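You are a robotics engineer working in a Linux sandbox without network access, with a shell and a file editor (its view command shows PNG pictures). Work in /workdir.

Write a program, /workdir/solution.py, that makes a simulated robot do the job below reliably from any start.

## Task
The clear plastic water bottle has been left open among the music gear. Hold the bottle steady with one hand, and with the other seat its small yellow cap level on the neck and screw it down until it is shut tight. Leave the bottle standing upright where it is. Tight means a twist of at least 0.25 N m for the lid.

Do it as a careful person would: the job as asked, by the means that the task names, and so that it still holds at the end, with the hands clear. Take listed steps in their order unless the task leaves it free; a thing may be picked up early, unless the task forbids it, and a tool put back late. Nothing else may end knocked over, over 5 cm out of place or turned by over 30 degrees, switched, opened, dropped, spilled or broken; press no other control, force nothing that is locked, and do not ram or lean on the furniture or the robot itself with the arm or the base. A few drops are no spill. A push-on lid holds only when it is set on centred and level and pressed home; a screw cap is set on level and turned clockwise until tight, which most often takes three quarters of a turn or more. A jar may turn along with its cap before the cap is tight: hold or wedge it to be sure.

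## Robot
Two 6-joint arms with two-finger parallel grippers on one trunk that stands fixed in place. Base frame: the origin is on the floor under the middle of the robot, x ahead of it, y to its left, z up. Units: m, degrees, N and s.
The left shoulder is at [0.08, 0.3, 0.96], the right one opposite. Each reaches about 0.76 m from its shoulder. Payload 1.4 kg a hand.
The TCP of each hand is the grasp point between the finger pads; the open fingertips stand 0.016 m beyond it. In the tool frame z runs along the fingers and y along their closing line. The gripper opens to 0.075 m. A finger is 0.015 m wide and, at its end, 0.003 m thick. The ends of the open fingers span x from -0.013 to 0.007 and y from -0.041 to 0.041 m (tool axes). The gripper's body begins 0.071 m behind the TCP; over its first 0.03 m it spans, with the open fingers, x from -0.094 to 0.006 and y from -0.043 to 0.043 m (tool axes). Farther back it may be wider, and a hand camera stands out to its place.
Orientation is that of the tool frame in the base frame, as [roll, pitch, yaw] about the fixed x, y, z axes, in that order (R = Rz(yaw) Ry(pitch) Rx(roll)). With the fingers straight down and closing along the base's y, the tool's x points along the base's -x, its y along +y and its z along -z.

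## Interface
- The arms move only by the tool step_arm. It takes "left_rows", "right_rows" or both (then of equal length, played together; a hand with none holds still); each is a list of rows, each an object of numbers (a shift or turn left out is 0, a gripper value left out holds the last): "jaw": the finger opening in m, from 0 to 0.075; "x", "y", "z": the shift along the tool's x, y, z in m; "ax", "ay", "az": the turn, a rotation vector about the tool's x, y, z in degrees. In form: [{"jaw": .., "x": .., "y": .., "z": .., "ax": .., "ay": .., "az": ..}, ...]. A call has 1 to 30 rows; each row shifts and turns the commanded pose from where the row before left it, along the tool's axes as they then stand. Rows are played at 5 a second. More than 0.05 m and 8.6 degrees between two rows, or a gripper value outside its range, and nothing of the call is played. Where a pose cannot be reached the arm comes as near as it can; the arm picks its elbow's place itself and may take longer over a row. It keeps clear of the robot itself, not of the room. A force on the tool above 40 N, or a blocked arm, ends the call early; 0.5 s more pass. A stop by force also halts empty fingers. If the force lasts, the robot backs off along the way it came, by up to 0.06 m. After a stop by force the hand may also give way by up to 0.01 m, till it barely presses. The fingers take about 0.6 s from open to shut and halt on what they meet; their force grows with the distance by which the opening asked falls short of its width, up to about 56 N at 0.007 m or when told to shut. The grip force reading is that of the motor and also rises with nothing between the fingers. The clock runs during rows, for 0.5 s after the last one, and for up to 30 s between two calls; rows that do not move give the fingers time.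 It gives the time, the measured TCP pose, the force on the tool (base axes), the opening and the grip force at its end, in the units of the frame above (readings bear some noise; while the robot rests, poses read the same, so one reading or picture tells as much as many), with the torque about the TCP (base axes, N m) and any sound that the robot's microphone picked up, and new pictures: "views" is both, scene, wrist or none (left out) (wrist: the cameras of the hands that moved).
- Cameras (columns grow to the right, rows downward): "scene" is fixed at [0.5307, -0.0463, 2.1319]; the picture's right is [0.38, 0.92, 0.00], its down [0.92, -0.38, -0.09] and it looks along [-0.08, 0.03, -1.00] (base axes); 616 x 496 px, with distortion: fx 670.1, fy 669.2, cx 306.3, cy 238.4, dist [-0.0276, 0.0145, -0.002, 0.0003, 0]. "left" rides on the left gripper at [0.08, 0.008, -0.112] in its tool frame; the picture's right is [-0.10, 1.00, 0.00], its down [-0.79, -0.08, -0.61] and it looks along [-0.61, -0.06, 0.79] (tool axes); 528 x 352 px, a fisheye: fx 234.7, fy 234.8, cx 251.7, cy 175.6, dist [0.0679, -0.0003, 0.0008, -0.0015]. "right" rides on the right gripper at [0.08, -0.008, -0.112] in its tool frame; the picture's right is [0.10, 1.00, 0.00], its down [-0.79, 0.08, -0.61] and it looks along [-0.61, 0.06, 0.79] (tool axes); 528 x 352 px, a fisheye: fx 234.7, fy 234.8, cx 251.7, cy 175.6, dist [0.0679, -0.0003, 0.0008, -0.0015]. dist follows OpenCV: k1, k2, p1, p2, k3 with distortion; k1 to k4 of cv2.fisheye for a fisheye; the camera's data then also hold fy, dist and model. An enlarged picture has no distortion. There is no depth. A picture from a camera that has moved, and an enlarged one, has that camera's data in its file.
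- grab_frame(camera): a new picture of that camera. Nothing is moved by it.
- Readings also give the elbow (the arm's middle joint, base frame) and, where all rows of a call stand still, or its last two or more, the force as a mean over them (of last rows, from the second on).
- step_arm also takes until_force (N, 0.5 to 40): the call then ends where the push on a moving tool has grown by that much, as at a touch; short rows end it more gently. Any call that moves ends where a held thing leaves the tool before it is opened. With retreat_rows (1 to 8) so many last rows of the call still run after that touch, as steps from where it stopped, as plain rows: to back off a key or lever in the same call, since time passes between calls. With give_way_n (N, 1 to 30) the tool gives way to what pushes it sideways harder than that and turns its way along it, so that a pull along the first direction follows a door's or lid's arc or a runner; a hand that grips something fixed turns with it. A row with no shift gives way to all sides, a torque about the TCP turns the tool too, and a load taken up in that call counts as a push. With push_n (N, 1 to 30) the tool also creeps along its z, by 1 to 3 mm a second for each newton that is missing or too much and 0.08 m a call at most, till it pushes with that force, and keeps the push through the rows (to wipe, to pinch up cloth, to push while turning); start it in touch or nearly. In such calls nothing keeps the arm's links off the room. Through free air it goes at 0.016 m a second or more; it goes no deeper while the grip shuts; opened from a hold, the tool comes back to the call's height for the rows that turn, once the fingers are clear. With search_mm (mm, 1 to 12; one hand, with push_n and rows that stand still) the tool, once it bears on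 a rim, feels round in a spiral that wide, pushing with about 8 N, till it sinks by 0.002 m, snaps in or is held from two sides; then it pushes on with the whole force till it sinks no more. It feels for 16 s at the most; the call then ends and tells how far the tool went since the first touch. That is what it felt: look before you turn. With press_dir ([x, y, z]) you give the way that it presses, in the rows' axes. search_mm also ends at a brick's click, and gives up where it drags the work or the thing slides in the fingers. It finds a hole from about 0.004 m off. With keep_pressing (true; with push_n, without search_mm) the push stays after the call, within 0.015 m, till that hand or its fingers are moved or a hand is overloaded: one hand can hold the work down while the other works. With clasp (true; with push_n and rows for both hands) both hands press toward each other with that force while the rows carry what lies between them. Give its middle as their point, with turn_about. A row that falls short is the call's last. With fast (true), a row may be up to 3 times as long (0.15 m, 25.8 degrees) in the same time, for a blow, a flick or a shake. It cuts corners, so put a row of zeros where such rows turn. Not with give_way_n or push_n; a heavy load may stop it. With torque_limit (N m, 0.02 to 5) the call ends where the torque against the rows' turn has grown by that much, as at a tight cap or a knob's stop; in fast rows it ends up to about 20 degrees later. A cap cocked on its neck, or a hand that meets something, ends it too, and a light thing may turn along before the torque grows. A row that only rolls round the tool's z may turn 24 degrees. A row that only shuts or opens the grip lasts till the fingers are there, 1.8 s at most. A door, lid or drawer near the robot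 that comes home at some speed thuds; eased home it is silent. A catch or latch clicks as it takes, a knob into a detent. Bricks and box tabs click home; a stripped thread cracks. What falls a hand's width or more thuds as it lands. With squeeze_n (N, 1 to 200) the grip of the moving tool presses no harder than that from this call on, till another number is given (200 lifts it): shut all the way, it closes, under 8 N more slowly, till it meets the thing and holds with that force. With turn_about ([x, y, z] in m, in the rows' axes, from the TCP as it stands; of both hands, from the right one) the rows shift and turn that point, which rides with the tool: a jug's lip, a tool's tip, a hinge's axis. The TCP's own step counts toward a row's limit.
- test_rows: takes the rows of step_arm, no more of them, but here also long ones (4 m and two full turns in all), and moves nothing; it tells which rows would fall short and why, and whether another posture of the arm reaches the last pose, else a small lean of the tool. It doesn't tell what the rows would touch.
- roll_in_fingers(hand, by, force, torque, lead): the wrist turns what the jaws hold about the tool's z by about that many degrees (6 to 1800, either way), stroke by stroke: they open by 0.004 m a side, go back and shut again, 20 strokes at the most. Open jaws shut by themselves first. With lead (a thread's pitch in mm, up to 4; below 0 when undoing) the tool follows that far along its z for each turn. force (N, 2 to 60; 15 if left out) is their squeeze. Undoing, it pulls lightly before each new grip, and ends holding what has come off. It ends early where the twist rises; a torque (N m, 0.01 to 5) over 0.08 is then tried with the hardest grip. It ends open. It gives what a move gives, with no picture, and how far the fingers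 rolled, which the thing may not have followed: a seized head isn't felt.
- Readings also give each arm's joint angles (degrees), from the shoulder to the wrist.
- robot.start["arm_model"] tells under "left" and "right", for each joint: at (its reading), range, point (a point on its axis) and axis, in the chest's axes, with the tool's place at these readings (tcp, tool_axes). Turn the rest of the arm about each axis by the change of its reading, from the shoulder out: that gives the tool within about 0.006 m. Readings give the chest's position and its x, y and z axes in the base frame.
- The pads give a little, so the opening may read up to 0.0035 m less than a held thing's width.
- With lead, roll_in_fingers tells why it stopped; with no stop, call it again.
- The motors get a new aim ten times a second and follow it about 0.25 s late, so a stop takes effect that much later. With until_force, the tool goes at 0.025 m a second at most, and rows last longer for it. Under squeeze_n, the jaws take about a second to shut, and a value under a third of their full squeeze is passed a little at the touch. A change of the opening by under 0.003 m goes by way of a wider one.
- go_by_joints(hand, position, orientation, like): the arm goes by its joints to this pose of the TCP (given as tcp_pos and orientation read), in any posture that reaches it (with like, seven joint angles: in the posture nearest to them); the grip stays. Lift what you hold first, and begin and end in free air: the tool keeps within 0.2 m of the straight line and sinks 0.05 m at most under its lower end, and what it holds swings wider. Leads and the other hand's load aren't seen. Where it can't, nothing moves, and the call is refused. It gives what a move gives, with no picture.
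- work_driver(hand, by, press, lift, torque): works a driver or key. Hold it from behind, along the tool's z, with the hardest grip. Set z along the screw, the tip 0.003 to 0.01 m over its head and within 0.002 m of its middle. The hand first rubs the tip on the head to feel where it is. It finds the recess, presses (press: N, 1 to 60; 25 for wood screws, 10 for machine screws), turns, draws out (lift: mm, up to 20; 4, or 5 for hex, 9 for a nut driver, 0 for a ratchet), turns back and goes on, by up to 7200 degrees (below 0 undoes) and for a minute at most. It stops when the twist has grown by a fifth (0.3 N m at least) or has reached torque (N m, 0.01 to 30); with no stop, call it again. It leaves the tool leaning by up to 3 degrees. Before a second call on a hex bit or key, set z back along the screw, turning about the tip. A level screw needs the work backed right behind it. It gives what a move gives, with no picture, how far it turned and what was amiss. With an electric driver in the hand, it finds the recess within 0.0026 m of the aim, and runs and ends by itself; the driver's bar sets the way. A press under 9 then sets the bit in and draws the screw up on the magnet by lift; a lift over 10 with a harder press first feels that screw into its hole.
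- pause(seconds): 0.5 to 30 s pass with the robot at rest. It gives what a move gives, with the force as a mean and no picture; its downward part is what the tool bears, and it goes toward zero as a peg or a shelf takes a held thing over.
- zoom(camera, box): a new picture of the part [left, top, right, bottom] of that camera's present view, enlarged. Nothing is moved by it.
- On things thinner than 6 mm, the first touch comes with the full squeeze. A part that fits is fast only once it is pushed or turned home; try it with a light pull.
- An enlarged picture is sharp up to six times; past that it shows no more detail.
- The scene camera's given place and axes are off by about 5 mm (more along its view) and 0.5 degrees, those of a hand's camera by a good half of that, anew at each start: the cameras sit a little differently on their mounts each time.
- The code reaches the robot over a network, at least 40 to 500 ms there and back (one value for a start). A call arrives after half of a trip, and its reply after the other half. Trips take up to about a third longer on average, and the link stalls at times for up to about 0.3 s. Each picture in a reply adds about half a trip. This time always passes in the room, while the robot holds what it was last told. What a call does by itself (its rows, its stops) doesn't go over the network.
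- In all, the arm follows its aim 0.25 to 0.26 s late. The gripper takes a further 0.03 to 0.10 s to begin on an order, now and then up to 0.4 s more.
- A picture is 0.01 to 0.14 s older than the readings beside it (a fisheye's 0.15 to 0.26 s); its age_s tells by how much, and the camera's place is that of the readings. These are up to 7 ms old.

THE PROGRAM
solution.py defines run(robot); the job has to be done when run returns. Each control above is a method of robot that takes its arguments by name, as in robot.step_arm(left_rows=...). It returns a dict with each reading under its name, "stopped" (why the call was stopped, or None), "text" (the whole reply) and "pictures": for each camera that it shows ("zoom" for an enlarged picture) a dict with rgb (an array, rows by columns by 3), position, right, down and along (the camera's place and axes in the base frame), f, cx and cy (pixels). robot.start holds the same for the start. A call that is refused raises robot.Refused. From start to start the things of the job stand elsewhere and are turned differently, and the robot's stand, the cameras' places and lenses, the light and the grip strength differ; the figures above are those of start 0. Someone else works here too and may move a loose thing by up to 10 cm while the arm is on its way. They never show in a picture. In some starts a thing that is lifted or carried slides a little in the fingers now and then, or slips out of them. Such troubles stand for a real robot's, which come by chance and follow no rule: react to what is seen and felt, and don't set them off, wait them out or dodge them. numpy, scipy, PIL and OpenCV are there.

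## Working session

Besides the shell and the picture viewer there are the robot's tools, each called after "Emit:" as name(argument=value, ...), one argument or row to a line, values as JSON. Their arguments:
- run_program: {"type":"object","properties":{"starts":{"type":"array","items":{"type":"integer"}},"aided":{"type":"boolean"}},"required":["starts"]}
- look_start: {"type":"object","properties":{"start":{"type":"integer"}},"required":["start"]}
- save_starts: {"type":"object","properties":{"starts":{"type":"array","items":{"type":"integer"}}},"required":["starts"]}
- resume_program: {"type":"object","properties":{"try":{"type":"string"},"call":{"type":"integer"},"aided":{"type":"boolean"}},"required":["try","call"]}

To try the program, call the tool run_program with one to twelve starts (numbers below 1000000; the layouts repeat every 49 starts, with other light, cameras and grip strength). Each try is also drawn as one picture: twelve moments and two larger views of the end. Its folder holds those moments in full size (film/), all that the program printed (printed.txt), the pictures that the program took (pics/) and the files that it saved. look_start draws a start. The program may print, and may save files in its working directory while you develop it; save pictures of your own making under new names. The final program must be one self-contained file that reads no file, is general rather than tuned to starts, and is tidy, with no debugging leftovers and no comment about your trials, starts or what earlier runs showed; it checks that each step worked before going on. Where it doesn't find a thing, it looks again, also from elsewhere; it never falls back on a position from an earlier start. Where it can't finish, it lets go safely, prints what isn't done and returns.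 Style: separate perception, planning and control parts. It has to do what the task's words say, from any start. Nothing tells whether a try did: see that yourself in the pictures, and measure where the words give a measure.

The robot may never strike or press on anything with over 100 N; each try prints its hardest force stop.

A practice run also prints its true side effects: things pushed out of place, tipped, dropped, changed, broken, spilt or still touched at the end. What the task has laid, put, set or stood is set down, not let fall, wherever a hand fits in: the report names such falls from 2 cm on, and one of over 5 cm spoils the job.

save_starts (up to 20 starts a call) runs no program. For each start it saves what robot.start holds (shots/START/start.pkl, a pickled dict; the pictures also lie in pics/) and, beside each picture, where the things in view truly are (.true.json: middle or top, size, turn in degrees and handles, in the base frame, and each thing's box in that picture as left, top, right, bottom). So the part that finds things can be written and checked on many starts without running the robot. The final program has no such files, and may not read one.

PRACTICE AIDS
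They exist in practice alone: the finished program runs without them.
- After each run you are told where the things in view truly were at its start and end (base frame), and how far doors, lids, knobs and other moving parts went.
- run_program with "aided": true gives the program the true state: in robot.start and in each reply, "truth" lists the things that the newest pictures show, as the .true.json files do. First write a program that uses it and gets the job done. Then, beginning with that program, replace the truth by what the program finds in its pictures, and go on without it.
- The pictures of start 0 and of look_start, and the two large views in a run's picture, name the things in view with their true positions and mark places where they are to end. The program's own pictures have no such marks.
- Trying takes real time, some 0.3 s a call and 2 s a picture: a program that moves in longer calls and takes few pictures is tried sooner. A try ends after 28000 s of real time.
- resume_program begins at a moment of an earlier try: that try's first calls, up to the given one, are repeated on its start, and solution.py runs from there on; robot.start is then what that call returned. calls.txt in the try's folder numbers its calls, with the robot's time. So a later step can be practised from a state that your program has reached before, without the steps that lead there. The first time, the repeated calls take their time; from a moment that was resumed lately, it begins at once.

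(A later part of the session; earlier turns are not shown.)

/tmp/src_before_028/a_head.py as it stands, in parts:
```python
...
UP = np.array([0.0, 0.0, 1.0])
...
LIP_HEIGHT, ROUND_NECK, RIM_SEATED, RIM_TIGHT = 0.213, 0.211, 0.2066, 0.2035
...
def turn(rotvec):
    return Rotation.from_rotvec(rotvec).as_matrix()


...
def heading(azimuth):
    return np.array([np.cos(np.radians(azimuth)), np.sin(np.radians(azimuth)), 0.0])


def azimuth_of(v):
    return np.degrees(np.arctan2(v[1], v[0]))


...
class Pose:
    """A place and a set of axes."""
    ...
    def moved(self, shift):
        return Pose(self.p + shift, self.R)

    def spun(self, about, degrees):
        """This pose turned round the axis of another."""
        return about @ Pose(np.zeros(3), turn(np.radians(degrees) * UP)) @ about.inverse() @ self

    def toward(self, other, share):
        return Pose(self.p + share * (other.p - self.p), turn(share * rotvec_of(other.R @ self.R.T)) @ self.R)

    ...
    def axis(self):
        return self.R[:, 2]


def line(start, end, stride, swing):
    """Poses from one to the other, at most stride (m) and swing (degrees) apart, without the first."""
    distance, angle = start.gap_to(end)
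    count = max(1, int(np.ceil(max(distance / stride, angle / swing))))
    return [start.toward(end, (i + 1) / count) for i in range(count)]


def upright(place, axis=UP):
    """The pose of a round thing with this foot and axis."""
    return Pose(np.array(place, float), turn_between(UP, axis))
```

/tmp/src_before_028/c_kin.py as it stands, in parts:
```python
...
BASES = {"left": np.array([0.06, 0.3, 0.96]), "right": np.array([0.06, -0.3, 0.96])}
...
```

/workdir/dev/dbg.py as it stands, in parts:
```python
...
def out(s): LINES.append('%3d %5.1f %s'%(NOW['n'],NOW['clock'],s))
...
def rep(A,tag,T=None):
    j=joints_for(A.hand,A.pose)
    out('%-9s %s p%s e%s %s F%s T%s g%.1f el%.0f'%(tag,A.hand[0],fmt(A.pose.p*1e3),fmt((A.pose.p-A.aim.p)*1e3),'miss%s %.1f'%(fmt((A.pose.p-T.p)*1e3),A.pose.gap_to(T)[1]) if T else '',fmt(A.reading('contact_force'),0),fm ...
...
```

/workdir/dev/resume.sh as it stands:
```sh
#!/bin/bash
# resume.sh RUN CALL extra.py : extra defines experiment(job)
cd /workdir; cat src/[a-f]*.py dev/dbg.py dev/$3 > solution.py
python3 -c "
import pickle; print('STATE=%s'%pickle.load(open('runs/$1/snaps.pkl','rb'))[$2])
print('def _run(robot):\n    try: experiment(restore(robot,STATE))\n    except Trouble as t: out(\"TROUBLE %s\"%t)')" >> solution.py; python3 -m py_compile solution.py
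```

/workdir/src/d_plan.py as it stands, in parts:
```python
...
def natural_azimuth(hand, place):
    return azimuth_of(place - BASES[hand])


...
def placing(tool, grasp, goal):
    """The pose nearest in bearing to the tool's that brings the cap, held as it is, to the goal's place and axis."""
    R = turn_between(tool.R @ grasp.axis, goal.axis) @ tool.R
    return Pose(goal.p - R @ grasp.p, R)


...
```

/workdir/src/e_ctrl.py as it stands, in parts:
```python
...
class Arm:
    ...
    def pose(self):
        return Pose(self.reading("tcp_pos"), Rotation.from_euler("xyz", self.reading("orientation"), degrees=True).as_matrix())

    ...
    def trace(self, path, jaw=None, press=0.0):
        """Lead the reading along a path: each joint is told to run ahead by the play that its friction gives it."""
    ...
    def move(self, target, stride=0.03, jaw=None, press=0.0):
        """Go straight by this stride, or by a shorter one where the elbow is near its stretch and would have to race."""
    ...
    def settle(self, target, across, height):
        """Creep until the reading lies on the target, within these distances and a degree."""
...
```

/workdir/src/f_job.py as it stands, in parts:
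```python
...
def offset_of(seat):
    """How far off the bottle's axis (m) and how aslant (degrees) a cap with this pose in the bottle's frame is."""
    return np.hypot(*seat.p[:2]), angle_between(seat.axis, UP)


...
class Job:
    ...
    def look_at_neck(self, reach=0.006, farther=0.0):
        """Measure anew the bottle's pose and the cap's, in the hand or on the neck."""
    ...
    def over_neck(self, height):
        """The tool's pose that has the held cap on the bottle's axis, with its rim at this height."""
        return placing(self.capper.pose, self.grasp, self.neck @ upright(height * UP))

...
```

```bash
cd /workdir && cat runs/033_start24/trace.txt | cut -c1-190
```

```text
  5 149.9 [0.5906, -0.1299, 1.0112][-178.2, 53.8, -108.6][8.0, 46.6, 0.0, 42.2, 57.8, 45.0, -48.3]
  6 151.1 pause  aim[0.5 0.6 -3.5] p[0.0 0.0 0.0] rot[0.0 0.0 0.0] rd[0.00 0.00 0.00 0.00 0.00 0.00] q[0.0 0.0 0.0 0.0 0.0 0.0] F[-6 0 -3] T[-0.03 -0.10 0.03]
  7 152.2 pause  aim[0.5 0.6 -3.5] p[0.0 0.0 0.0] rot[0.0 0.0 0.0] rd[0.00 0.00 0.00 0.00 0.00 0.00] q[0.0 0.0 0.0 0.0 0.0 0.0] F[-7 -0 -3] T[0.03 -0.05 0.01]
  8 153.4 pause  aim[0.5 0.6 -3.5] p[0.0 0.0 0.0] rot[0.0 0.0 0.0] rd[0.00 0.00 0.00 0.10 0.00 0.00] q[0.0 0.0 0.0 0.0 0.0 0.0] F[-6 -0 -2] T[0.02 -0.09 0.03]
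  9 154.6 pause  aim[0.5 0.6 -3.5] p[0.1 0.1 0.0] rot[0.0 0.0 0.0] rd[0.00 0.00 0.00 0.10 0.00 0.00] q[0.0 0.0 -0.1 0.0 0.0 0.0] F[-7 -1 -2] T[0.05 -0.06 -0.01]
 10 155.4 zero   aim[0.5 0.6 -3.5] p[0.1 0.1 0.0] rot[0.0 0.0 0.0] rd[0.00 0.00 -0.10 0.10 0.00 0.00] q[0.0 0.0 -0.1 0.0 0.0 0.0] F[-7 -1 -3] T[0.00 -0.01 0.01]
 11 156.3 zero   aim[0.5 0.6 -3.5] p[0.1 0.1 0.0] rot[0.0 0.0 0.0] rd[0.00 0.00 -0.10 0.10 0.00 0.00] q[0.0 0.0 -0.1 0.0 0.0 0.0] F[-7 -0 -4] T[0.03 -0.04 0.01]
 12 157.2 zero   aim[0.5 0.6 -3.5] p[0.1 0.1 0.1] rot[0.0 0.0 0.0] rd[0.00 0.00 -0.10 0.10 0.00 0.00] q[0.0 0.1 -0.1 0.1 0.0 0.0] F[-8 0 -1] T[0.01 -0.02 0.00]
 13 158.0 zero   aim[0.5 0.6 -3.5] p[0.1 0.1 0.1] rot[0.0 0.0 0.0] rd[0.00 0.00 -0.10 0.10 0.00 0.00] q[0.0 0.1 -0.1 0.1 0.0 0.0] F[-7 -1 -2] T[0.01 -0.04 0.03]
 14 158.9 zero   aim[0.5 0.6 -3.5] p[0.1 0.1 0.1] rot[0.0 0.0 0.0] rd[0.00 0.00 -0.10 0.10 0.00 0.00] q[0.0 0.1 -0.1 0.1 0.0 0.0] F[-7 -0 -2] T[0.03 -0.06 0.03]
 15 159.7 zero   aim[0.5 0.6 -3.5] p[0.2 0.1 0.1] rot[0.0 0.0 0.0] rd[0.00 0.00 -0.10 0.10 0.00 0.00] q[0.0 0.1 -0.2 0.1 0.0 0.0] F[-7 0 -2] T[0.03 -0.05 0.03]
 16 160.6 down   aim[0.5 0.6 -4.5] p[0.2 0.1 0.2] rot[0.0 0.0 0.0] rd[0.00 0.10 -0.20 0.10 0.00 0.00] q[0.0 0.1 -0.2 0.1 0.0 0.0] F[1 -0 1] T[0.01 0.02 0.00]
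 17 161.5 down   aim[0.5 0.6 -5.5] p[-0.2 0.0 -1.8] rot[-0.0 0.3 0.0] rd[0.00 0.10 0.10 0.10 0.00 0.00] q[-0.0 0.2 0.0 0.1 -0.0 -0.0] F[2 -0 1] T[0.02 -0.01 0.00]
 18 162.4 down   aim[0.5 0.6 -6.5] p[-0.7 -1.0 -6.7] rot[-0.1 0.8 -0.0] rd[0.00 0.10 1.00 -0.30 0.00 0.00] q[-0.1 0.3 0.8 -0.1 -0.0 -0.1] F[-6 -1 -1] T[0.02 -0.01 0.00]
 19 163.3 down   aim[0.5 0.6 -7.5] p[-0.3 -0.5 -7.1] rot[-0.1 0.7 0.0] rd[0.00 0.10 1.10 -0.60 0.00 0.00] q[-0.1 0.2 1.1 -0.5 -0.0 -0.1] F[4 0 2] T[-0.03 0.05 0.03]
 20 164.1 down   aim[0.5 0.6 -8.5] p[-0.3 -0.3 -7.3] rot[-0.1 0.7 -0.0] rd[0.00 0.10 1.20 -0.60 0.00 0.00] q[-0.0 0.2 1.0 -0.6 -0.0 -0.0] F[2 0 1] T[0.00 0.02 -0.01]
 21 165.0 down   aim[0.5 0.6 -9.5] p[0.0 -0.3 -8.2] rot[-0.1 0.7 0.0] rd[0.00 0.10 1.40 -0.90 0.00 0.00] q[-0.0 0.2 1.3 -0.8 -0.0 -0.0] F[4 1 2] T[-0.02 0.02 0.03]
 22 165.9 down   aim[0.5 0.6 -10.5] p[0.3 0.8 -10.9] rot[-0.1 0.7 0.1] rd[0.10 0.10 2.00 -1.50 0.00 0.00] q[0.1 0.3 1.8 -1.4 -0.0 0.0] F[11 -1 4] T[0.03 0.04 0.01]
 23 166.7 down   aim[0.5 0.6 -11.5] p[-0.3 -0.1 -15.9] rot[-0.2 1.2 0.0] rd[0.00 0.20 2.90 -1.90 0.00 0.00] q[-0.0 0.3 2.7 -1.7 0.0 -0.1] F[6 0 2] T[0.02 0.00 0.00]
 24 167.6 down   aim[0.5 0.6 -12.5] p[-0.3 -0.2 -16.2] rot[-0.2 1.2 -0.1] rd[0.00 0.20 2.90 -1.90 0.00 0.00] q[-0.0 0.2 3.0 -2.0 0.1 0.0] F[1 -0 -1] T[-0.02 0.01 0.03]
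 25 168.5 down   aim[0.5 0.6 -13.5] p[0.6 -0.3 -16.0] rot[-0.2 1.1 -0.0] rd[0.00 0.20 3.00 -2.10 0.00 0.00] q[-0.0 0.4 2.7 -1.9 -0.0 -0.0] F[5 0 2] T[0.00 0.06 0.00]
 26 169.3 down   aim[0.5 0.6 -14.5] p[-0.1 -0.1 -20.5] rot[-0.2 1.5 0.1] rd[0.00 0.20 3.90 -2.60 0.00 0.00] q[-0.0 0.4 3.4 -2.3 -0.0 -0.1] F[6 1 1] T[0.01 0.03 -0.01]
 27 170.2 down   aim[0.5 0.6 -15.5] p[-0.1 -0.1 -20.7] rot[-0.2 1.5 -0.0] rd[0.00 0.20 3.90 -2.70 0.00 0.00] q[-0.0 0.3 3.7 -2.6 0.0 0.0] F[3 -1 1] T[0.01 0.03 0.03]
 28 171.1 down   aim[0.5 0.6 -16.5] p[0.8 0.1 -20.4] rot[-0.2 1.3 0.0] rd[0.00 0.20 4.00 -2.90 0.00 0.00] q[-0.0 0.4 3.5 -2.6 -0.0 -0.0] F[7 1 2] T[-0.02 0.06 0.02]
 29 171.9 down   aim[0.5 0.6 -17.5] p[0.1 0.1 -23.9] rot[-0.2 1.5 0.0] rd[0.00 0.20 4.70 -3.30 0.00 0.00] q[0.0 0.3 4.4 -3.2 -0.0 -0.0] F[7 1 2] T[0.01 0.07 -0.01]
 30 172.8 down   aim[0.5 0.6 -18.5] p[-0.6 0.1 -26.5] rot[-0.3 1.7 0.0] rd[0.00 0.00 5.60 -3.90 0.00 0.00] q[0.0 0.0 5.4 -3.8 0.0 0.0] F[-6 -1 -3] T[-0.01 -0.07 0.00]
 31 173.6 down   aim[0.5 0.6 -19.5] p[-0.3 0.0 -26.1] rot[-0.2 1.6 0.0] rd[0.00 0.00 5.60 -3.90 0.00 0.00] q[-0.0 0.1 5.4 -3.9 -0.1 -0.0] F[5 -1 1] T[0.02 -0.01 -0.02]
 32 174.5 down   aim[0.5 0.6 -20.5] p[0.3 -0.1 -27.7] rot[-0.2 1.5 0.0] rd[0.00 -0.10 6.00 -4.50 0.00 0.00] q[-0.0 0.1 5.6 -4.2 -0.0 -0.1] F[4 0 0] T[-0.06 0.01 -0.01]
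 33 175.4 down   aim[0.5 0.6 -21.5] p[0.2 0.9 -28.1] rot[-0.2 1.4 -0.0] rd[0.10 -0.10 6.10 -4.60 0.00 0.00] q[0.1 -0.1 6.2 -4.7 0.1 0.1] F[7 -0 3] T[-0.02 0.07 0.06]
 34 176.2 down   aim[0.5 0.6 -22.5] p[-0.1 0.1 -30.1] rot[-0.2 1.6 0.0] rd[0.00 -0.20 6.70 -4.90 0.00 0.00] q[-0.0 -0.1 6.6 -4.9 -0.1 -0.0] F[7 -0 1] T[-0.04 0.02 0.01]
 35 177.1 down   aim[0.5 0.6 -23.5] p[0.0 0.1 -30.2] rot[-0.2 1.5 -0.1] rd[0.00 -0.20 6.70 -5.00 0.00 0.00] q[0.0 -0.2 6.8 -5.1 0.0 0.1] F[4 -0 1] T[-0.01 0.02 0.01]
 36 177.9 down   aim[0.5 0.6 -24.5] p[0.0 0.2 -30.6] rot[-0.2 1.3 0.0] rd[0.00 -0.50 7.50 -5.70 0.00 0.00] q[0.0 -0.5 7.4 -5.6 -0.0 0.0] F[8 -0 2] T[-0.03 0.06 0.04]
 37 178.8 down   aim[0.5 0.6 -25.5] p[0.1 0.5 -31.0] rot[-0.2 1.3 0.0] rd[0.10 -0.50 7.60 -5.70 0.00 0.00] q[0.1 -0.4 7.5 -5.8 0.0 0.1] F[-2 -1 -0] T[0.02 0.10 0.03]
 38 179.7 down   aim[0.5 0.6 -26.5] p[0.6 -0.1 -30.9] rot[-0.2 1.2 -0.1] rd[0.00 -0.50 7.60 -5.90 0.00 0.00] q[-0.0 -0.4 7.5 -5.8 0.1 0.0] F[6 0 2] T[-0.03 0.03 -0.03]
 39 180.5 down   aim[0.5 0.6 -27.5] p[0.8 0.2 -31.1] rot[-0.2 1.1 -0.0] rd[0.00 -0.70 8.00 -6.30 0.00 0.00] q[0.0 -0.6 7.8 -6.2 0.0 0.0] F[7 -1 3] T[-0.01 0.05 0.00]
 40 181.7 pause  aim[0.5 0.6 -27.5] p[0.8 0.2 -31.1] rot[-0.2 1.1 -0.0] rd[0.00 -0.70 8.00 -6.30 0.00 0.00] q[0.0 -0.6 7.8 -6.2 0.0 0.0] F[7 -0 2] T[0.00 0.09 0.00]
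 41 182.8 pause  aim[0.5 0.6 -27.5] p[0.8 0.2 -31.1] rot[-0.2 1.1 -0.0] rd[0.00 -0.70 8.00 -6.30 0.00 0.00] q[0.0 -0.6 7.8 -6.2 0.0 0.0] F[7 0 2] T[0.00 0.07 0.02]
 42 184.0 pause  aim[0.5 0.6 -27.5] p[0.8 0.2 -31.1] rot[-0.2 1.1 -0.0] rd[0.00 -0.70 8.00 -6.30 0.00 0.00] q[0.0 -0.6 7.8 -6.2 0.0 0.0] F[7 1 3] T[0.02 0.08 0.01]
 43 184.9 -x     aim[-0.0 0.6 -27.5] p[0.8 0.2 -31.1] rot[-0.2 1.1 -0.0] rd[0.00 -0.70 8.00 -6.30 0.00 0.00] q[0.0 -0.6 7.8 -6.2 0.0 0.0] F[7 1 3] T[-0.01 0.08 -0.01]
 44 185.7 -x     aim[-0.5 0.6 -27.5] p[0.6 0.4 -31.0] rot[-0.1 0.8 0.1] rd[0.10 -1.10 8.80 -6.90 0.00 0.00] q[0.0 -1.0 8.6 -6.9 -0.1 -0.0] F[8 1 2] T[-0.05 0.05 -0.02]
 45 186.6 -x     aim[-1.0 0.6 -27.5] p[0.6 0.4 -31.1] rot[-0.1 0.8 0.1] rd[0.10 -1.10 8.80 -6.90 0.00 0.00] q[0.0 -1.0 8.6 -6.9 -0.1 -0.0] F[8 0 2] T[-0.05 0.04 0.01]
 46 187.4 -x     aim[-1.5 0.6 -27.5] p[0.6 0.4 -31.1] rot[-0.1 0.8 0.1] rd[0.10 -1.10 8.80 -6.90 0.00 0.00] q[0.0 -0.9 8.4 -6.7 0.0 -0.1] F[7 0 2] T[-0.01 0.06 0.05]
 47 188.3 -x     aim[-2.0 0.6 -27.5] p[0.3 0.4 -31.4] rot[-0.1 0.4 -0.0] rd[0.10 -1.70 10.10 -8.00 0.00 0.00] q[0.0 -1.6 9.9 -8.0 0.0 0.1] F[-1 0 -1] T[0.02 -0.05 0.00]
 48 189.2 -x     aim[-2.5 0.6 -27.5] p[0.2 0.2 -31.0] rot[-0.1 0.4 0.1] rd[0.10 -1.70 10.10 -8.00 0.00 0.00] q[0.0 -1.5 9.7 -7.7 -0.0 -0.1] F[4 -0 0] T[0.02 -0.04 -0.01]
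 49 190.0 -x     aim[-3.0 0.6 -27.5] p[0.2 0.4 -30.9] rot[0.0 0.3 0.0] rd[0.10 -1.80 10.20 -8.10 0.00 0.00] q[0.0 -1.7 10.1 -8.1 -0.0 0.1] F[7 -0 3] T[-0.01 0.04 -0.01]
 50 190.9 -x     aim[-3.5 0.6 -27.5] p[0.1 0.4 -30.9] rot[0.0 0.3 0.0] rd[0.10 -1.80 10.20 -8.10 0.00 0.00] q[0.0 -1.8 10.2 -8.1 -0.0 0.1] F[7 0 3] T[0.00 0.06 -0.03]
 51 191.8 -x     aim[-4.0 0.6 -27.5] p[-0.1 0.5 -30.9] rot[0.0 0.1 0.1] rd[0.10 -2.20 11.00 -8.80 0.00 0.00] q[0.0 -2.1 10.8 -8.6 -0.0 -0.0] F[7 -1 2] T[0.02 0.04 0.03]
 52 192.6 -x     aim[-4.5 0.6 -27.5] p[-0.1 0.5 -30.9] rot[0.0 0.1 0.1] rd[0.10 -2.20 11.00 -8.80 0.00 0.00] q[0.0 -2.1 10.8 -8.6 -0.0 -0.0] F[8 0 2] T[0.03 0.07 0.04]
 53 193.5 -x     aim[-5.0 0.6 -27.5] p[-0.3 0.7 -31.1] rot[-0.0 -0.1 0.1] rd[0.10 -2.40 11.50 -9.20 0.00 0.00] q[0.1 -2.2 11.1 -8.9 -0.0 -0.1] F[1 -1 1] T[0.07 -0.06 0.06]
 54 194.3 -x     aim[-5.5 0.6 -27.5] p[-0.3 0.5 -30.9] rot[0.1 -0.1 0.0] rd[0.10 -2.50 11.50 -9.20 0.00 0.00] q[0.0 -2.4 11.5 -9.2 -0.0 0.0] F[6 -0 1] T[0.04 -0.05 0.03]
 55 195.2 +x     aim[-5.0 0.6 -27.5] p[-0.3 0.5 -30.9] rot[0.1 -0.1 0.0] rd[0.10 -2.50 11.50 -9.20 0.00 0.00] q[0.0 -2.4 11.5 -9.2 -0.0 0.0] F[6 1 1] T[0.08 -0.04 0.04]
 56 196.1 +x     aim[-4.5 0.6 -27.5] p[-0.3 0.5 -30.9] rot[0.1 -0.1 0.0] rd[0.10 -2.50 11.50 -9.20 0.00 0.00] q[0.0 -2.4 11.5 -9.2 -0.0 0.0] F[6 1 1] T[0.02 -0.06 0.04]
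 57 196.9 +x     aim[-4.0 0.6 -27.5] p[-0.2 0.1 -31.0] rot[-0.0 -0.1 0.0] rd[0.10 -2.50 11.50 -9.20 0.00 0.00] q[0.0 -2.3 11.3 -9.0 0.0 -0.1] F[1 0 -0] T[0.10 -0.07 0.03]
 58 197.8 +x     aim[-3.5 0.6 -27.5] p[-0.3 0.1 -31.0] rot[-0.0 -0.1 0.0] rd[0.10 -2.50 11.50 -9.20 0.00 0.00] q[0.0 -2.4 11.3 -9.0 0.0 -0.1] F[0 -0 -0] T[0.00 -0.06 -0.01]
 59 198.7 +x     aim[-3.0 0.6 -27.5] p[-3.0 -0.2 -31.0] rot[-0.1 0.7 0.0] rd[0.10 -2.50 11.10 -8.00 0.00 0.00] q[0.0 -2.4 11.1 -8.1 0.0 0.0] F[-10 -0 -4] T[-0.01 -0.09 0.02]
 60 199.6 +x     aim[-2.5 0.6 -27.5] p[-3.1 0.0 -30.7] rot[-0.1 0.7 0.0] rd[0.10 -2.50 11.10 -8.00 0.00 0.00] q[0.0 -2.4 11.1 -8.1 0.0 0.1] F[-4 -0 -3] T[0.02 -0.06 -0.01]
 61 200.4 +x     aim[-2.0 0.6 -27.5] p[-2.3 -0.3 -27.6] rot[-0.1 0.4 -0.0] rd[0.00 -2.50 10.60 -7.70 0.00 0.00] q[0.0 -2.4 10.4 -7.6 0.0 0.0] F[-5 -1 -2] T[-0.01 -0.09 0.03]
 62 201.3 +x     aim[-1.5 0.6 -27.5] p[-2.3 -0.2 -27.6] rot[-0.1 0.4 -0.0] rd[0.00 -2.50 10.60 -7.70 0.00 0.00] q[0.0 -2.4 10.4 -7.6 0.0 0.0] F[-5 0 -2] T[0.03 -0.05 -0.02]
 63 202.1 +x     aim[-1.0 0.6 -27.5] p[-1.2 0.1 -25.4] rot[-0.1 0.1 0.1] rd[0.10 -2.30 9.80 -7.40 0.00 0.00] q[0.0 -2.1 9.5 -7.2 0.0 -0.1] F[1 0 -0] T[0.02 -0.01 -0.02]
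 64 203.0 +x     aim[-0.5 0.6 -27.5] p[-1.2 0.1 -25.6] rot[-0.1 0.1 -0.0] rd[0.10 -2.30 9.80 -7.40 0.00 0.00] q[0.0 -2.2 9.8 -7.5 0.1 0.1] F[-4 -0 -1] T[0.04 -0.04 0.03]
 65 203.9 +x     aim[-0.0 0.6 -27.5] p[-1.0 0.0 -25.6] rot[-0.0 0.3 0.0] rd[0.10 -2.10 9.50 -7.20 0.00 0.00] q[0.0 -2.0 9.3 -7.1 -0.0 -0.0] F[-7 -0 -2] T[-0.03 -0.06 0.00]
 66 204.7 +x     aim[0.5 0.6 -27.5] p[-1.0 0.0 -25.6] rot[-0.0 0.2 -0.1] rd[0.10 -2.10 9.50 -7.20 0.00 0.00] q[0.0 -2.1 9.6 -7.3 0.1 0.1] F[-7 -0 -1] T[0.01 -0.03 0.01]
 67 205.6 +y     aim[0.5 1.1 -27.5] p[-1.0 0.0 -25.6] rot[-0.0 0.2 -0.1] rd[0.10 -2.10 9.50 -7.20 0.00 0.00] q[0.0 -2.1 9.6 -7.3 0.1 0.1] F[-6 -0 -2] T[0.00 -0.06 0.01]
 68 206.4 +y     aim[0.5 1.6 -27.5] p[-0.3 0.9 -25.0] rot[-0.0 0.2 0.0] rd[0.10 -1.80 9.00 -7.00 0.00 0.10] q[0.1 -1.7 8.8 -6.9 0.0 0.1] F[-4 -0 -1] T[0.02 -0.02 0.04]
 69 207.3 +y     aim[0.5 2.1 -27.5] p[-0.3 0.9 -25.1] rot[-0.0 0.2 0.0] rd[0.10 -1.80 9.00 -7.00 0.00 0.10] q[0.1 -1.7 8.8 -6.9 0.0 0.1] F[-5 -0 -1] T[0.00 -0.06 0.01]
 70 208.2 +y     aim[0.5 2.6 -27.5] p[-0.3 0.9 -25.1] rot[-0.0 0.2 0.0] rd[0.10 -1.80 9.00 -7.00 0.00 0.10] q[0.1 -1.7 8.8 -6.9 0.0 0.1] F[-4 -1 -0] T[0.00 -0.05 0.02]
 71 209.0 +y     aim[0.5 3.1 -27.5] p[-0.2 1.5 -24.6] rot[0.1 0.2 0.0] rd[0.20 -1.70 8.70 -6.90 0.00 0.20] q[0.1 -1.7 8.8 -7.0 -0.0 0.2] F[-5 -1 -1] T[0.01 -0.04 0.03]
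 72 209.9 +y     aim[0.5 3.6 -27.5] p[-0.5 2.7 -24.4] rot[0.1 0.2 0.1] rd[0.30 -1.70 8.70 -6.90 0.00 0.30] q[0.3 -1.7 8.6 -6.9 -0.0 0.3] F[1 -1 1] T[0.00 0.02 0.09]
 73 210.8 +y     aim[0.5 4.1 -27.5] p[-0.4 2.7 -24.7] rot[0.1 0.3 0.1] rd[0.30 -1.70 8.70 -6.90 0.00 0.30] q[0.3 -1.6 8.6 -6.9 -0.0 0.3] F[-3 -1 -0] T[0.01 0.02 0.05]
 74 211.6 +y     aim[0.5 4.6 -27.5] p[-0.6 3.2 -24.7] rot[0.1 0.3 0.2] rd[0.40 -1.70 8.70 -6.90 0.00 0.40] q[0.3 -1.5 8.4 -6.8 -0.1 0.3] F[-4 -1 -1] T[0.01 -0.03 0.01]
 75 212.5 +y     aim[0.5 5.1 -27.5] p[-0.8 4.0 -24.6] rot[0.1 0.4 0.2] rd[0.40 -1.70 8.70 -6.90 0.00 0.40] q[0.4 -1.6 8.4 -6.8 -0.0 0.4] F[-4 -2 -0] T[0.04 0.00 0.02]
 76 213.3 +y     aim[0.5 5.6 -27.5] p[-1.2 4.8 -24.8] rot[0.2 0.4 0.2] rd[0.50 -1.70 8.70 -6.90 0.00 0.50] q[0.5 -1.6 8.5 -6.8 -0.0 0.4] F[-2 -1 0] T[0.00 0.03 0.01]
 77 214.2 +y     aim[0.5 6.1 -27.5] p[-1.2 4.8 -24.8] rot[0.2 0.4 0.2] rd[0.50 -1.70 8.70 -6.90 0.00 0.50] q[0.5 -1.6 8.5 -6.8 -0.0 0.4] F[-2 -2 1] T[0.04 0.00 0.04]
 78 215.1 +y     aim[0.5 6.6 -27.5] p[-1.6 5.9 -24.5] rot[0.2 0.5 0.2] rd[0.70 -1.70 8.70 -6.90 0.10 0.70] q[0.6 -1.6 8.6 -6.9 0.0 0.6] F[-2 -0 0] T[-0.01 -0.01 0.01]
 79 215.9 -y     aim[0.5 6.1 -27.5] p[-1.6 6.0 -24.5] rot[0.2 0.5 0.2] rd[0.70 -1.70 8.70 -6.90 0.10 0.70] q[0.6 -1.6 8.6 -6.9 0.0 0.7] F[-2 -1 -1] T[0.06 0.01 0.05]
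 80 216.8 -y     aim[0.5 5.6 -27.5] p[-1.5 5.6 -24.6] rot[0.2 0.5 0.2] rd[0.60 -1.70 8.70 -6.90 0.10 0.60] q[0.6 -1.6 8.5 -6.9 -0.0 0.6] F[-3 -1 -1] T[0.07 0.00 0.04]
 81 217.7 -y     aim[0.5 5.1 -27.5] p[-1.4 5.5 -24.6] rot[0.2 0.5 0.2] rd[0.60 -1.70 8.70 -7.00 0.10 0.60] q[0.6 -1.6 8.5 -6.8 -0.0 0.6] F[-2 -0 -0] T[0.05 0.01 0.02]
 82 218.5 -y     aim[0.5 4.6 -27.5] p[-1.4 5.5 -24.6] rot[0.2 0.5 0.2] rd[0.60 -1.70 8.70 -7.00 0.10 0.60] q[0.6 -1.6 8.5 -6.8 -0.0 0.6] F[-2 -1 -0] T[0.00 0.05 -0.01]
 83 219.4 -y     aim[0.5 4.1 -27.5] p[-1.1 4.6 -24.9] rot[0.2 0.5 0.1] rd[0.50 -1.70 8.70 -7.00 0.10 0.60] q[0.5 -1.6 8.6 -6.9 -0.0 0.6] F[-4 0 -0] T[0.02 0.04 0.01]
 84 220.2 -y     aim[0.5 3.6 -27.5] p[-1.1 4.5 -25.0] rot[0.2 0.5 0.1] rd[0.50 -1.70 8.70 -7.00 0.10 0.60] q[0.5 -1.6 8.6 -6.9 -0.0 0.6] F[-3 0 0] T[0.02 0.00 0.00]
 85 221.1 -y     aim[0.5 3.1 -27.5] p[-1.1 4.4 -24.9] rot[0.2 0.5 0.1] rd[0.50 -1.70 8.70 -6.90 0.10 0.60] q[0.4 -1.6 8.6 -6.9 -0.0 0.6] F[-2 0 -1] T[0.04 0.03 0.03]
 86 222.0 -y     aim[0.5 2.6 -27.5] p[-1.3 3.9 -24.9] rot[0.1 0.5 0.0] rd[0.40 -1.70 8.70 -6.90 0.10 0.60] q[0.4 -1.7 8.7 -6.9 0.1 0.6] F[-7 -0 -2] T[0.01 -0.01 -0.01]
 87 222.8 -y     aim[0.5 2.1 -27.5] p[-1.1 3.6 -24.8] rot[0.1 0.5 0.0] rd[0.40 -1.70 8.60 -6.90 0.10 0.50] q[0.4 -1.6 8.5 -6.8 0.1 0.5] F[-6 -0 -2] T[0.02 -0.02 -0.05]
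 88 223.7 -y     aim[0.5 1.6 -27.5] p[-1.1 3.6 -24.9] rot[0.1 0.5 0.0] rd[0.40 -1.70 8.60 -6.90 0.10 0.50] q[0.4 -1.6 8.6 -6.8 0.1 0.5] F[-7 0 -3] T[-0.02 -0.01 -0.02]
 89 224.6 -y     aim[0.5 1.1 -27.5] p[-0.6 2.9 -24.8] rot[0.0 0.4 0.1] rd[0.30 -1.70 8.60 -6.80 0.10 0.40] q[0.3 -1.5 8.4 -6.7 0.1 0.4] F[-2 0 -0] T[0.00 -0.03 0.00]
 90 225.4 -y     aim[0.5 0.6 -27.5] p[-0.6 2.6 -25.0] rot[0.0 0.4 0.1] rd[0.30 -1.70 8.60 -6.80 0.00 0.40] q[0.3 -1.5 8.4 -6.7 0.0 0.3] F[-5 1 -1] T[-0.01 -0.01 -0.01]
 90 225.4 clock: 225.4
left_tcp_pos: [0.5828, -0.1417, 0.8682]
left_orientation: [159.4, 82.2, 99.6]
left_contact_force: [-0.3, 1.2, 0.1]
left_torque: [0.04, 0.01, -0.01]
left_finger_gap: 0.0612
left_finger_force: 25.9
left_joint angles: [34.7, 62.0, 0.0, 75.6, -39.6, 65.3, -6.1]
left_elbow: [0.2681, 0.1559, 1.084]
right_tcp_pos: [0.59, -0.1273, 0.9862]
right_orientation: [-178.9, 53.7, -109.1]
right_contact_force: [-5.2, 0.8, -1.3]
right_torque: [-0.01, -0.01, -0.01]
right_finger_gap: 0.0308
right_finger_force: 20.6
right_joint angles: [8.3, 44.9, 0.0, 50.8, 51.0, 45.0, -47.9]
right_elbow: [0.264, -0.2699, 1.1472]
right joints allow a turn about the tool's z of: [170.0, -70.0]
chest position: [0.0001, -0.0, 0.9597]
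chest axes: [[1.0, 0.0, 0.0], [0.0, 1.0, 0.0], [0.0, 0.0, 1.0]]
```

```bash
cd /workdir && cat > dev/x3.py <<'EOF'
def experiment(job):
    A=job.capper
    job.look_at_neck()
    az=(natural_azimuth(A.hand,job.neck.p)+azimuth_of(A.pose.axis))/2
    al,ac=heading(az),heading(az+90)
    out('slide az %.0f'%az)
    for amp,a,c in TRIALS:
        off=(a*al+c*ac)/1000
        t=job.over_neck(LIP_HEIGHT+.012).moved(off); A.move(t,.004); job.look_at_neck()
        for k in range(3):
            t=job.over_neck(LIP_HEIGHT+.0045).moved(off); A.move(t,.004); A.settle(t,.001,.0025); job.look_at_neck()
            if np.linalg.norm(job.neck.R@job.seat.p*[1,1,0]-job.neck.axis*[1,1,0]*job.seat.p[2]-off)<.0012: break
        s0=job.seat.p.copy()
        start,end=A.pose,job.over_neck(RIM_SEATED-.001).moved(off)
        base=upright(BASES[A.hand]); r=np.linalg.norm((start.p-base.p)[:2])
        n=29
        A.trace([start.toward(end,(i+1)/n).spun(base,np.degrees(amp/1000/r)*np.sin(2*np.pi*(i+1)/6)*(i<n-2)) for i in range(n)])
        rep(A,'seated'); job.look_at_neck()
        s=job.seat.p
        out('RESULT amp %.1f want(%.1f %.1f) was(%.1f %.1f %.1f) now(%.1f %.1f %.1f) slant %.1f'%(amp,a,c,s0@al*1e3,s0@ac*1e3,s0[2]*1e3,s@al*1e3,s@ac*1e3,s[2]*1e3,offset_of(job.seat)[1]))
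        A.move(A.pose.moved((LIP_HEIGHT+.01-job.seat.p[2])*job.neck.axis),.003); job.look_at_neck()
TRIALS=[(amp,a,c) for amp in (0,2) for a in (0,-2,-4) for c in (0,-2,2)]
EOF
dev/resume.sh 030_start24 115 x3.py
```

```text
(no output)
```

Emit:
resume_program(
  try="030_start24",
  call=115,
)

```text
start 24: the program ran to its end; ended at 623 s after 422 calls; force stops 0; side effects: water is still touched; water/cap is still touched; picture: runs/034_start24/film.png
truly, at the start (base frame, m): water bottle middle [0.59, -0.136, 0.856], turned -29.0 degrees; tape record key middle [0.479, 0.306, 0.793], slid to -0.0 (shut 0.0, open 0.002); tape play key middle [0.501, 0.284, 0.793], slid to -0.0 (shut 0.0, open 0.002); tape rewind key middle [0.524, 0.261, 0.793], slid to -0.0 (shut 0.0, open 0.002); cassette middle [0.389, 0.403, 0.756], turned -37.0 degrees; tape stop key middle [0.547, 0.238, 0.793], slid to -0.0 (shut 0.0, open 0.002); tape recorder lid middle [0.57, 0.33, 0.807], turned to -0.0 degrees (shut 0.0, open 100.0); cassette middle [0.456, 0.47, 0.756], turned -46.0 degrees; tape recorder middle [0.587, 0.346, 0.778], turned -45.0 degrees; sponge middle [0.265, 0.506, 0.766]; cassette middle [0.523, 0.537, 0.756], turned -55.0 degrees; rechargeable battery middle [0.304, 0.575, 0.757], turned -5.0 degrees; marker pen middle [0.696, 0.265, 0.759], turned 40.0 degrees; velvet record brush middle [0.665, 0.127, 0.763], turned -35.0 degrees; rechargeable battery middle [0.324, 0.621, 0.757], turned -35.0 degrees; lid middle [0.651, -0.085, 0.756], turned -45.0 degrees
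truly, at the end (base frame, m): water bottle middle [0.589, -0.137, 0.856], turned -29.0 degrees; lid middle [0.587, -0.135, 0.977], turned 31.0 degrees; speed switch middle [0.853, -0.059, 0.806], slid to 0.0 (shut 0.0, open 0.03); velvet record brush middle [0.665, 0.127, 0.763], turned -35.0 degrees; record player start key middle [0.923, -0.117, 0.802], slid to -0.0 (shut 0.0, open 0.002); record player volume knob middle [0.949, -0.143, 0.808], turned to -140.0 degrees (shut -140.0, open 140.0); platter middle [0.904, 0.055, 0.807], turned to -0.0 degrees (shut 0.0, open 360.0); record player middle [0.926, 0.021, 0.804], turned -45.0 degrees; tape stop key middle [0.547, 0.238, 0.793], slid to -0.0 (shut 0.0, open 0.002); tape rewind key middle [0.524, 0.261, 0.793], slid to -0.0 (shut 0.0, open 0.002); marker pen middle [0.696, 0.265, 0.759], turned 40.0 degrees; tape play key middle [0.501, 0.284, 0.793], slid to -0.0 (shut 0.0, open 0.002); tonearm middle [1.025, -0.036, 0.848], turned to 13.9 degrees (shut 14.0, open -2.0)
truly, parts that move: tape record key slides from 0 (shut) to 2 (open) mm: -0 at the start, -0 to -0 on the way, -0 at the end; tape play key slides from 0 (shut) to 2 (open) mm: -0 at the start, -0 to -0 on the way, -0 at the end; tape rewind key slides from 0 (shut) to 2 (open) mm: -0 at the start, -0 to -0 on the way, -0 at the end; tape stop key slides from 0 (shut) to 2 (open) mm: -0 at the start, -0 to -0 on the way, -0 at the end; tape recorder lid turns from 0 (shut) to 100 (open) degrees: -0 at the start, -0 to -0 on the way, -0 at the end; speed switch slides from 0 (shut) to 30 (open) mm: 0 at the start, 0 to 0 on the way, 0 at the end; record player start key slides from 0 (shut) to 2 (open) mm: -0 at the start, -0 to -0 on the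 way, -0 at the end; record player volume knob turns from -140 (shut) to 140 (open) degrees: -140 at the start, -140 to -140 on the way, -140 at the end
calls 422 clock 622.1
```

```bash
cd /workdir; grep 'RESULT\|TROUBLE\|slide az' runs/034_start24/trace.txt | cut -c1-190
```

```text
  6 146.9 slide az 43
 34 176.8 RESULT amp 0.0 want(0.0 0.0) was(0.5 -0.4 214.4) now(-0.0 -0.0 207.1) slant 0.3
 58 203.8 RESULT amp 0.0 want(0.0 -2.0) was(-0.8 -2.2 218.4) now(1.4 -3.4 214.0) slant 1.2
 79 228.3 RESULT amp 0.0 want(0.0 2.0) was(0.0 3.2 218.1) now(2.3 1.4 213.8) slant 0.7
103 255.7 RESULT amp 0.0 want(-2.0 0.0) was(-2.7 0.2 214.5) now(-1.4 -1.2 213.8) slant 1.7
127 283.8 RESULT amp 0.0 want(-2.0 -2.0) was(-2.0 -2.2 214.5) now(-1.0 -2.7 214.0) slant 1.0
152 311.1 RESULT amp 0.0 want(-2.0 2.0) was(-1.7 2.0 218.4) now(0.0 0.0 207.1) slant 0.4
168 331.6 RESULT amp 0.0 want(-4.0 0.0) was(-3.5 0.7 219.1) now(0.0 0.0 207.0) slant 0.6
187 354.7 RESULT amp 0.0 want(-4.0 -2.0) was(-4.2 -2.1 213.9) now(-1.6 -2.0 214.1) slant 2.5
204 375.1 RESULT amp 0.0 want(-4.0 2.0) was(-3.1 2.4 215.2) now(-0.3 1.4 214.0) slant 1.8
224 400.1 RESULT amp 2.0 want(0.0 0.0) was(0.8 -0.6 217.0) now(4.3 1.0 214.3) slant 1.9
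246 426.1 RESULT amp 2.0 want(0.0 -2.0) was(0.1 -2.0 217.6) now(3.8 -3.0 214.0) slant 1.5
272 455.1 RESULT amp 2.0 want(0.0 2.0) was(0.4 2.6 215.5) now(2.3 0.8 214.0) slant 0.9
296 482.1 RESULT amp 2.0 want(-2.0 0.0) was(-2.2 0.4 212.7) now(0.0 -0.0 207.2) slant 0.6
313 503.0 RESULT amp 2.0 want(-2.0 -2.0) was(-1.1 -1.4 216.1) now(2.6 -2.3 214.3) slant 2.1
332 525.0 RESULT amp 2.0 want(-2.0 2.0) was(-2.2 2.7 215.2) now(1.6 2.5 213.8) slant 1.0
353 549.3 RESULT amp 2.0 want(-4.0 0.0) was(-3.3 -0.3 215.8) now(-0.8 -1.6 213.7) slant 1.2
374 573.4 RESULT amp 2.0 want(-4.0 -2.0) was(-3.7 -1.9 218.2) now(-2.1 -3.3 214.2) slant 1.3
418 618.6 RESULT amp 2.0 want(-4.0 2.0) was(-3.5 3.1 220.6) now(-0.4 2.9 213.7) slant 1.5
```

```bash
cd /workdir && cat > dev/x3.py <<'EOF'
def experiment(job):
    A=job.capper
    job.look_at_neck()
    az=azimuth_of(A.pose.axis)
    al,ac=heading(az),heading(az+90)
    def pose(h,a,c,tilt):
        return placing(A.pose,job.grasp,job.neck@Pose(h*UP+(a*al+c*ac)/1000,turn(-np.radians(tilt)*ac)))
    def state():
        s=job.seat; return '(%.1f %.1f %.1f t%.1f %.1f)'%(s.p@al*1e3,s.p@ac*1e3,s.p[2]*1e3,np.degrees(s.axis@al),np.degrees(s.axis@ac))
    for tilt,d,a,c in TRIALS:
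        A.move(pose(LIP_HEIGHT+.012,a-d,c,tilt),.004); job.look_at_neck()
        t=pose(LIP_HEIGHT+.006,a-d,c,tilt); A.move(t,.004); A.settle(t,.001,.0025); job.look_at_neck()
        log=[state()]
        p0,p1,p2=A.pose,pose(LIP_HEIGHT-.003,a-d,c,tilt),pose(LIP_HEIGHT-.006,a,c,tilt)
        A.trace(line(p0,p1,.0012,5)); job.look_at_neck(); log.append(state())
        A.trace(line(p1,p2,.0006,5)); job.look_at_neck(); log.append(state())
        A.move(job.over_neck(RIM_SEATED),.0015,press=.003); job.look_at_neck(); log.append(state())
        out('RESULT tilt %.0f d %.0f err(%.1f %.1f) '%(tilt,d,a,c)+' '.join(log))
        A.move(A.pose.moved((LIP_HEIGHT+.01-job.seat.p[2])*job.neck.axis),.003); job.look_at_neck()
TRIALS=[(tilt,d,a,c) for tilt,d in ((8,5),) for a in (0,-2,2) for c in (0,-2,2)]+[(5,4,0,c) for c in (0,-2,2)]
EOF
dev/resume.sh 030_start24 115 x3.py
```

```text
(no output)
```

Emit:
resume_program(
  try="030_start24",
  call=115,
)

```text
start 24: the program ran to its end; ended at 557 s after 353 calls; force stops 0; side effects: water is still touched; water/cap is still touched; picture: runs/035_start24/film.png
truly, at the start (base frame, m): water bottle middle [0.59, -0.136, 0.856], turned -29.0 degrees; tape record key middle [0.479, 0.306, 0.793], slid to -0.0 (shut 0.0, open 0.002); tape play key middle [0.501, 0.284, 0.793], slid to -0.0 (shut 0.0, open 0.002); tape rewind key middle [0.524, 0.261, 0.793], slid to -0.0 (shut 0.0, open 0.002); cassette middle [0.389, 0.403, 0.756], turned -37.0 degrees; tape stop key middle [0.547, 0.238, 0.793], slid to -0.0 (shut 0.0, open 0.002); tape recorder lid middle [0.57, 0.33, 0.807], turned to -0.0 degrees (shut 0.0, open 100.0); cassette middle [0.456, 0.47, 0.756], turned -46.0 degrees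; tape recorder middle [0.587, 0.346, 0.778], turned -45.0 degrees; sponge middle [0.265, 0.506, 0.766]; cassette middle [0.523, 0.537, 0.756], turned -55.0 degrees; rechargeable battery middle [0.304, 0.575, 0.757], turned -5.0 degrees; marker pen middle [0.696, 0.265, 0.759], turned 40.0 degrees; velvet record brush middle [0.665, 0.127, 0.763], turned -35.0 degrees; rechargeable battery middle [0.324, 0.621, 0.757], turned -35.0 degrees; lid middle [0.651, -0.085, 0.756], turned -45.0 degrees
truly, at the end (base frame, m): water bottle middle [0.591, -0.135, 0.857], turned -28.0 degrees; lid middle [0.592, -0.134, 0.964], turned 38.0 degrees; speed switch middle [0.853, -0.059, 0.806], slid to 0.0 (shut 0.0, open 0.03); velvet record brush middle [0.665, 0.127, 0.763], turned -35.0 degrees; record player start key middle [0.923, -0.117, 0.802], slid to -0.0 (shut 0.0, open 0.002); record player volume knob middle [0.949, -0.143, 0.808], turned to -140.0 degrees (shut -140.0, open 140.0); platter middle [0.904, 0.055, 0.807], turned to -0.0 degrees (shut 0.0, open 360.0); record player middle [0.926, 0.021, 0.804], turned -45.0 degrees; tape stop key middle [0.547, 0.238, 0.793], slid to -0.0 (shut 0.0, open 0.002); tape rewind key middle [0.524, 0.261, 0.793], slid to -0.0 (shut 0.0, open 0.002); marker pen middle [0.696, 0.265, 0.759], turned 40.0 degrees; tape play key middle [0.501, 0.284, 0.793], slid to -0.0 (shut 0.0, open 0.002); tonearm middle [1.025, -0.036, 0.848], turned to 13.9 degrees (shut 14.0, open -2.0)
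truly, parts that move: tape record key slides from 0 (shut) to 2 (open) mm: -0 at the start, -0 to -0 on the way, -0 at the end; tape play key slides from 0 (shut) to 2 (open) mm: -0 at the start, -0 to -0 on the way, -0 at the end; tape rewind key slides from 0 (shut) to 2 (open) mm: -0 at the start, -0 to -0 on the way, -0 at the end; tape stop key slides from 0 (shut) to 2 (open) mm: -0 at the start, -0 to -0 on the way, -0 at the end; tape recorder lid turns from 0 (shut) to 100 (open) degrees: -0 at the start, -0 to -0 on the way, -0 at the end; speed switch slides from 0 (shut) to 30 (open) mm: 0 at the start, 0 to 0 on the way, 0 at the end; record player start key slides from 0 (shut) to 2 (open) mm: -0 at the start, -0 to -0 on the way, -0 at the end; record player volume knob turns from -140 (shut) to 140 (open) degrees: -140 at the start, -140 to -140 on the way, -140 at the end
calls 353 clock 556.3
```

```bash
cd /workdir; grep 'RESULT\|TROUBLE\|slide az' runs/035_start24/trace.txt | cut -c1-190
```

```text
 26 172.9 RESULT tilt 8 d 5 err(0.0 0.0) (-5.1 -0.6 218.7 t-7.5 -0.0) (-5.6 -1.3 213.0 t-7.8 0.1) (-3.0 -0.8 212.7 t-8.0 -0.3) (-0.0 0.0 206.9 t0.4 0.2)
 59 212.7 RESULT tilt 8 d 5 err(0.0 -2.0) (-6.2 -4.1 218.2 t-7.7 -0.2) (-4.9 -4.9 214.1 t-8.3 -0.0) (-3.6 -4.9 214.2 t-7.9 0.6) (-0.3 -4.5 214.2 t-2.4 1.1)
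 84 242.6 RESULT tilt 8 d 5 err(0.0 2.0) (-5.4 0.8 218.3 t-7.9 -0.5) (-4.7 -0.5 213.0 t-8.5 -0.1) (-2.5 -0.8 213.0 t-8.5 -0.2) (0.5 -0.9 213.2 t-0.8 0.1)
116 280.3 RESULT tilt 8 d 5 err(-2.0 0.0) (-8.6 -3.0 219.7 t-8.3 -0.3) (-7.3 -3.0 215.1 t-9.0 0.1) (-4.0 -3.3 213.7 t-8.1 -0.0) (-2.3 -3.7 213.5 t-0.4 0.1)
148 318.6 RESULT tilt 8 d 5 err(-2.0 -2.0) (-8.4 -5.2 220.0 t-8.1 -0.4) (-8.5 -6.1 216.8 t-8.7 -0.1) (-5.3 -7.3 214.5 t-9.0 0.4) (-0.1 -6.2 214.2 t-0.9 1.6)
180 357.7 RESULT tilt 8 d 5 err(-2.0 2.0) (-8.3 -0.5 221.0 t-8.0 -0.4) (-8.4 -0.5 212.8 t-7.3 -0.2) (-4.8 -1.0 212.9 t-7.5 0.4) (-1.2 -1.4 213.5 t-1.0 -0.0)
212 396.3 RESULT tilt 8 d 5 err(2.0 0.0) (-3.0 -2.5 219.4 t-7.8 -0.3) (-4.1 -1.9 213.4 t-8.4 -0.5) (-0.5 -1.5 213.1 t-9.2 -0.9) (-0.8 -1.3 213.6 t-0.9 0.6)
237 425.6 RESULT tilt 8 d 5 err(2.0 -2.0) (-3.5 -2.7 218.9 t-7.1 -0.4) (-2.6 -3.4 214.1 t-7.7 0.6) (-2.0 -3.4 214.1 t-8.1 -0.2) (-1.3 -2.7 213.7 t-1.2 0.6)
263 457.0 RESULT tilt 8 d 5 err(2.0 2.0) (-4.6 0.2 219.9 t-6.6 -0.3) (-1.8 0.5 211.4 t-7.2 0.8) (0.0 0.0 208.1 t-6.7 0.6) (-0.0 0.0 206.9 t-0.0 -0.2)
291 489.0 RESULT tilt 5 d 4 err(0.0 0.0) (-4.5 -1.5 218.1 t-4.8 0.0) (-3.9 -3.1 214.0 t-6.5 0.2) (-3.2 -3.5 214.2 t-7.4 0.1) (1.2 -3.4 213.8 t0.2 1.2)
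319 518.9 RESULT tilt 5 d 4 err(0.0 -2.0) (-5.1 -2.8 217.8 t-5.4 -0.4) (-4.8 -5.5 216.5 t-5.5 0.7) (-4.5 -6.7 214.3 t-6.0 0.5) (0.8 -5.3 214.1 t-0.7 1.6)
349 552.5 RESULT tilt 5 d 4 err(0.0 2.0) (-4.9 1.7 218.0 t-5.3 -0.5) (-4.7 -1.3 213.4 t-5.7 0.4) (-2.4 -0.6 213.2 t-5.6 0.3) (-0.0 0.0 206.7 t0.7 0.2)
```

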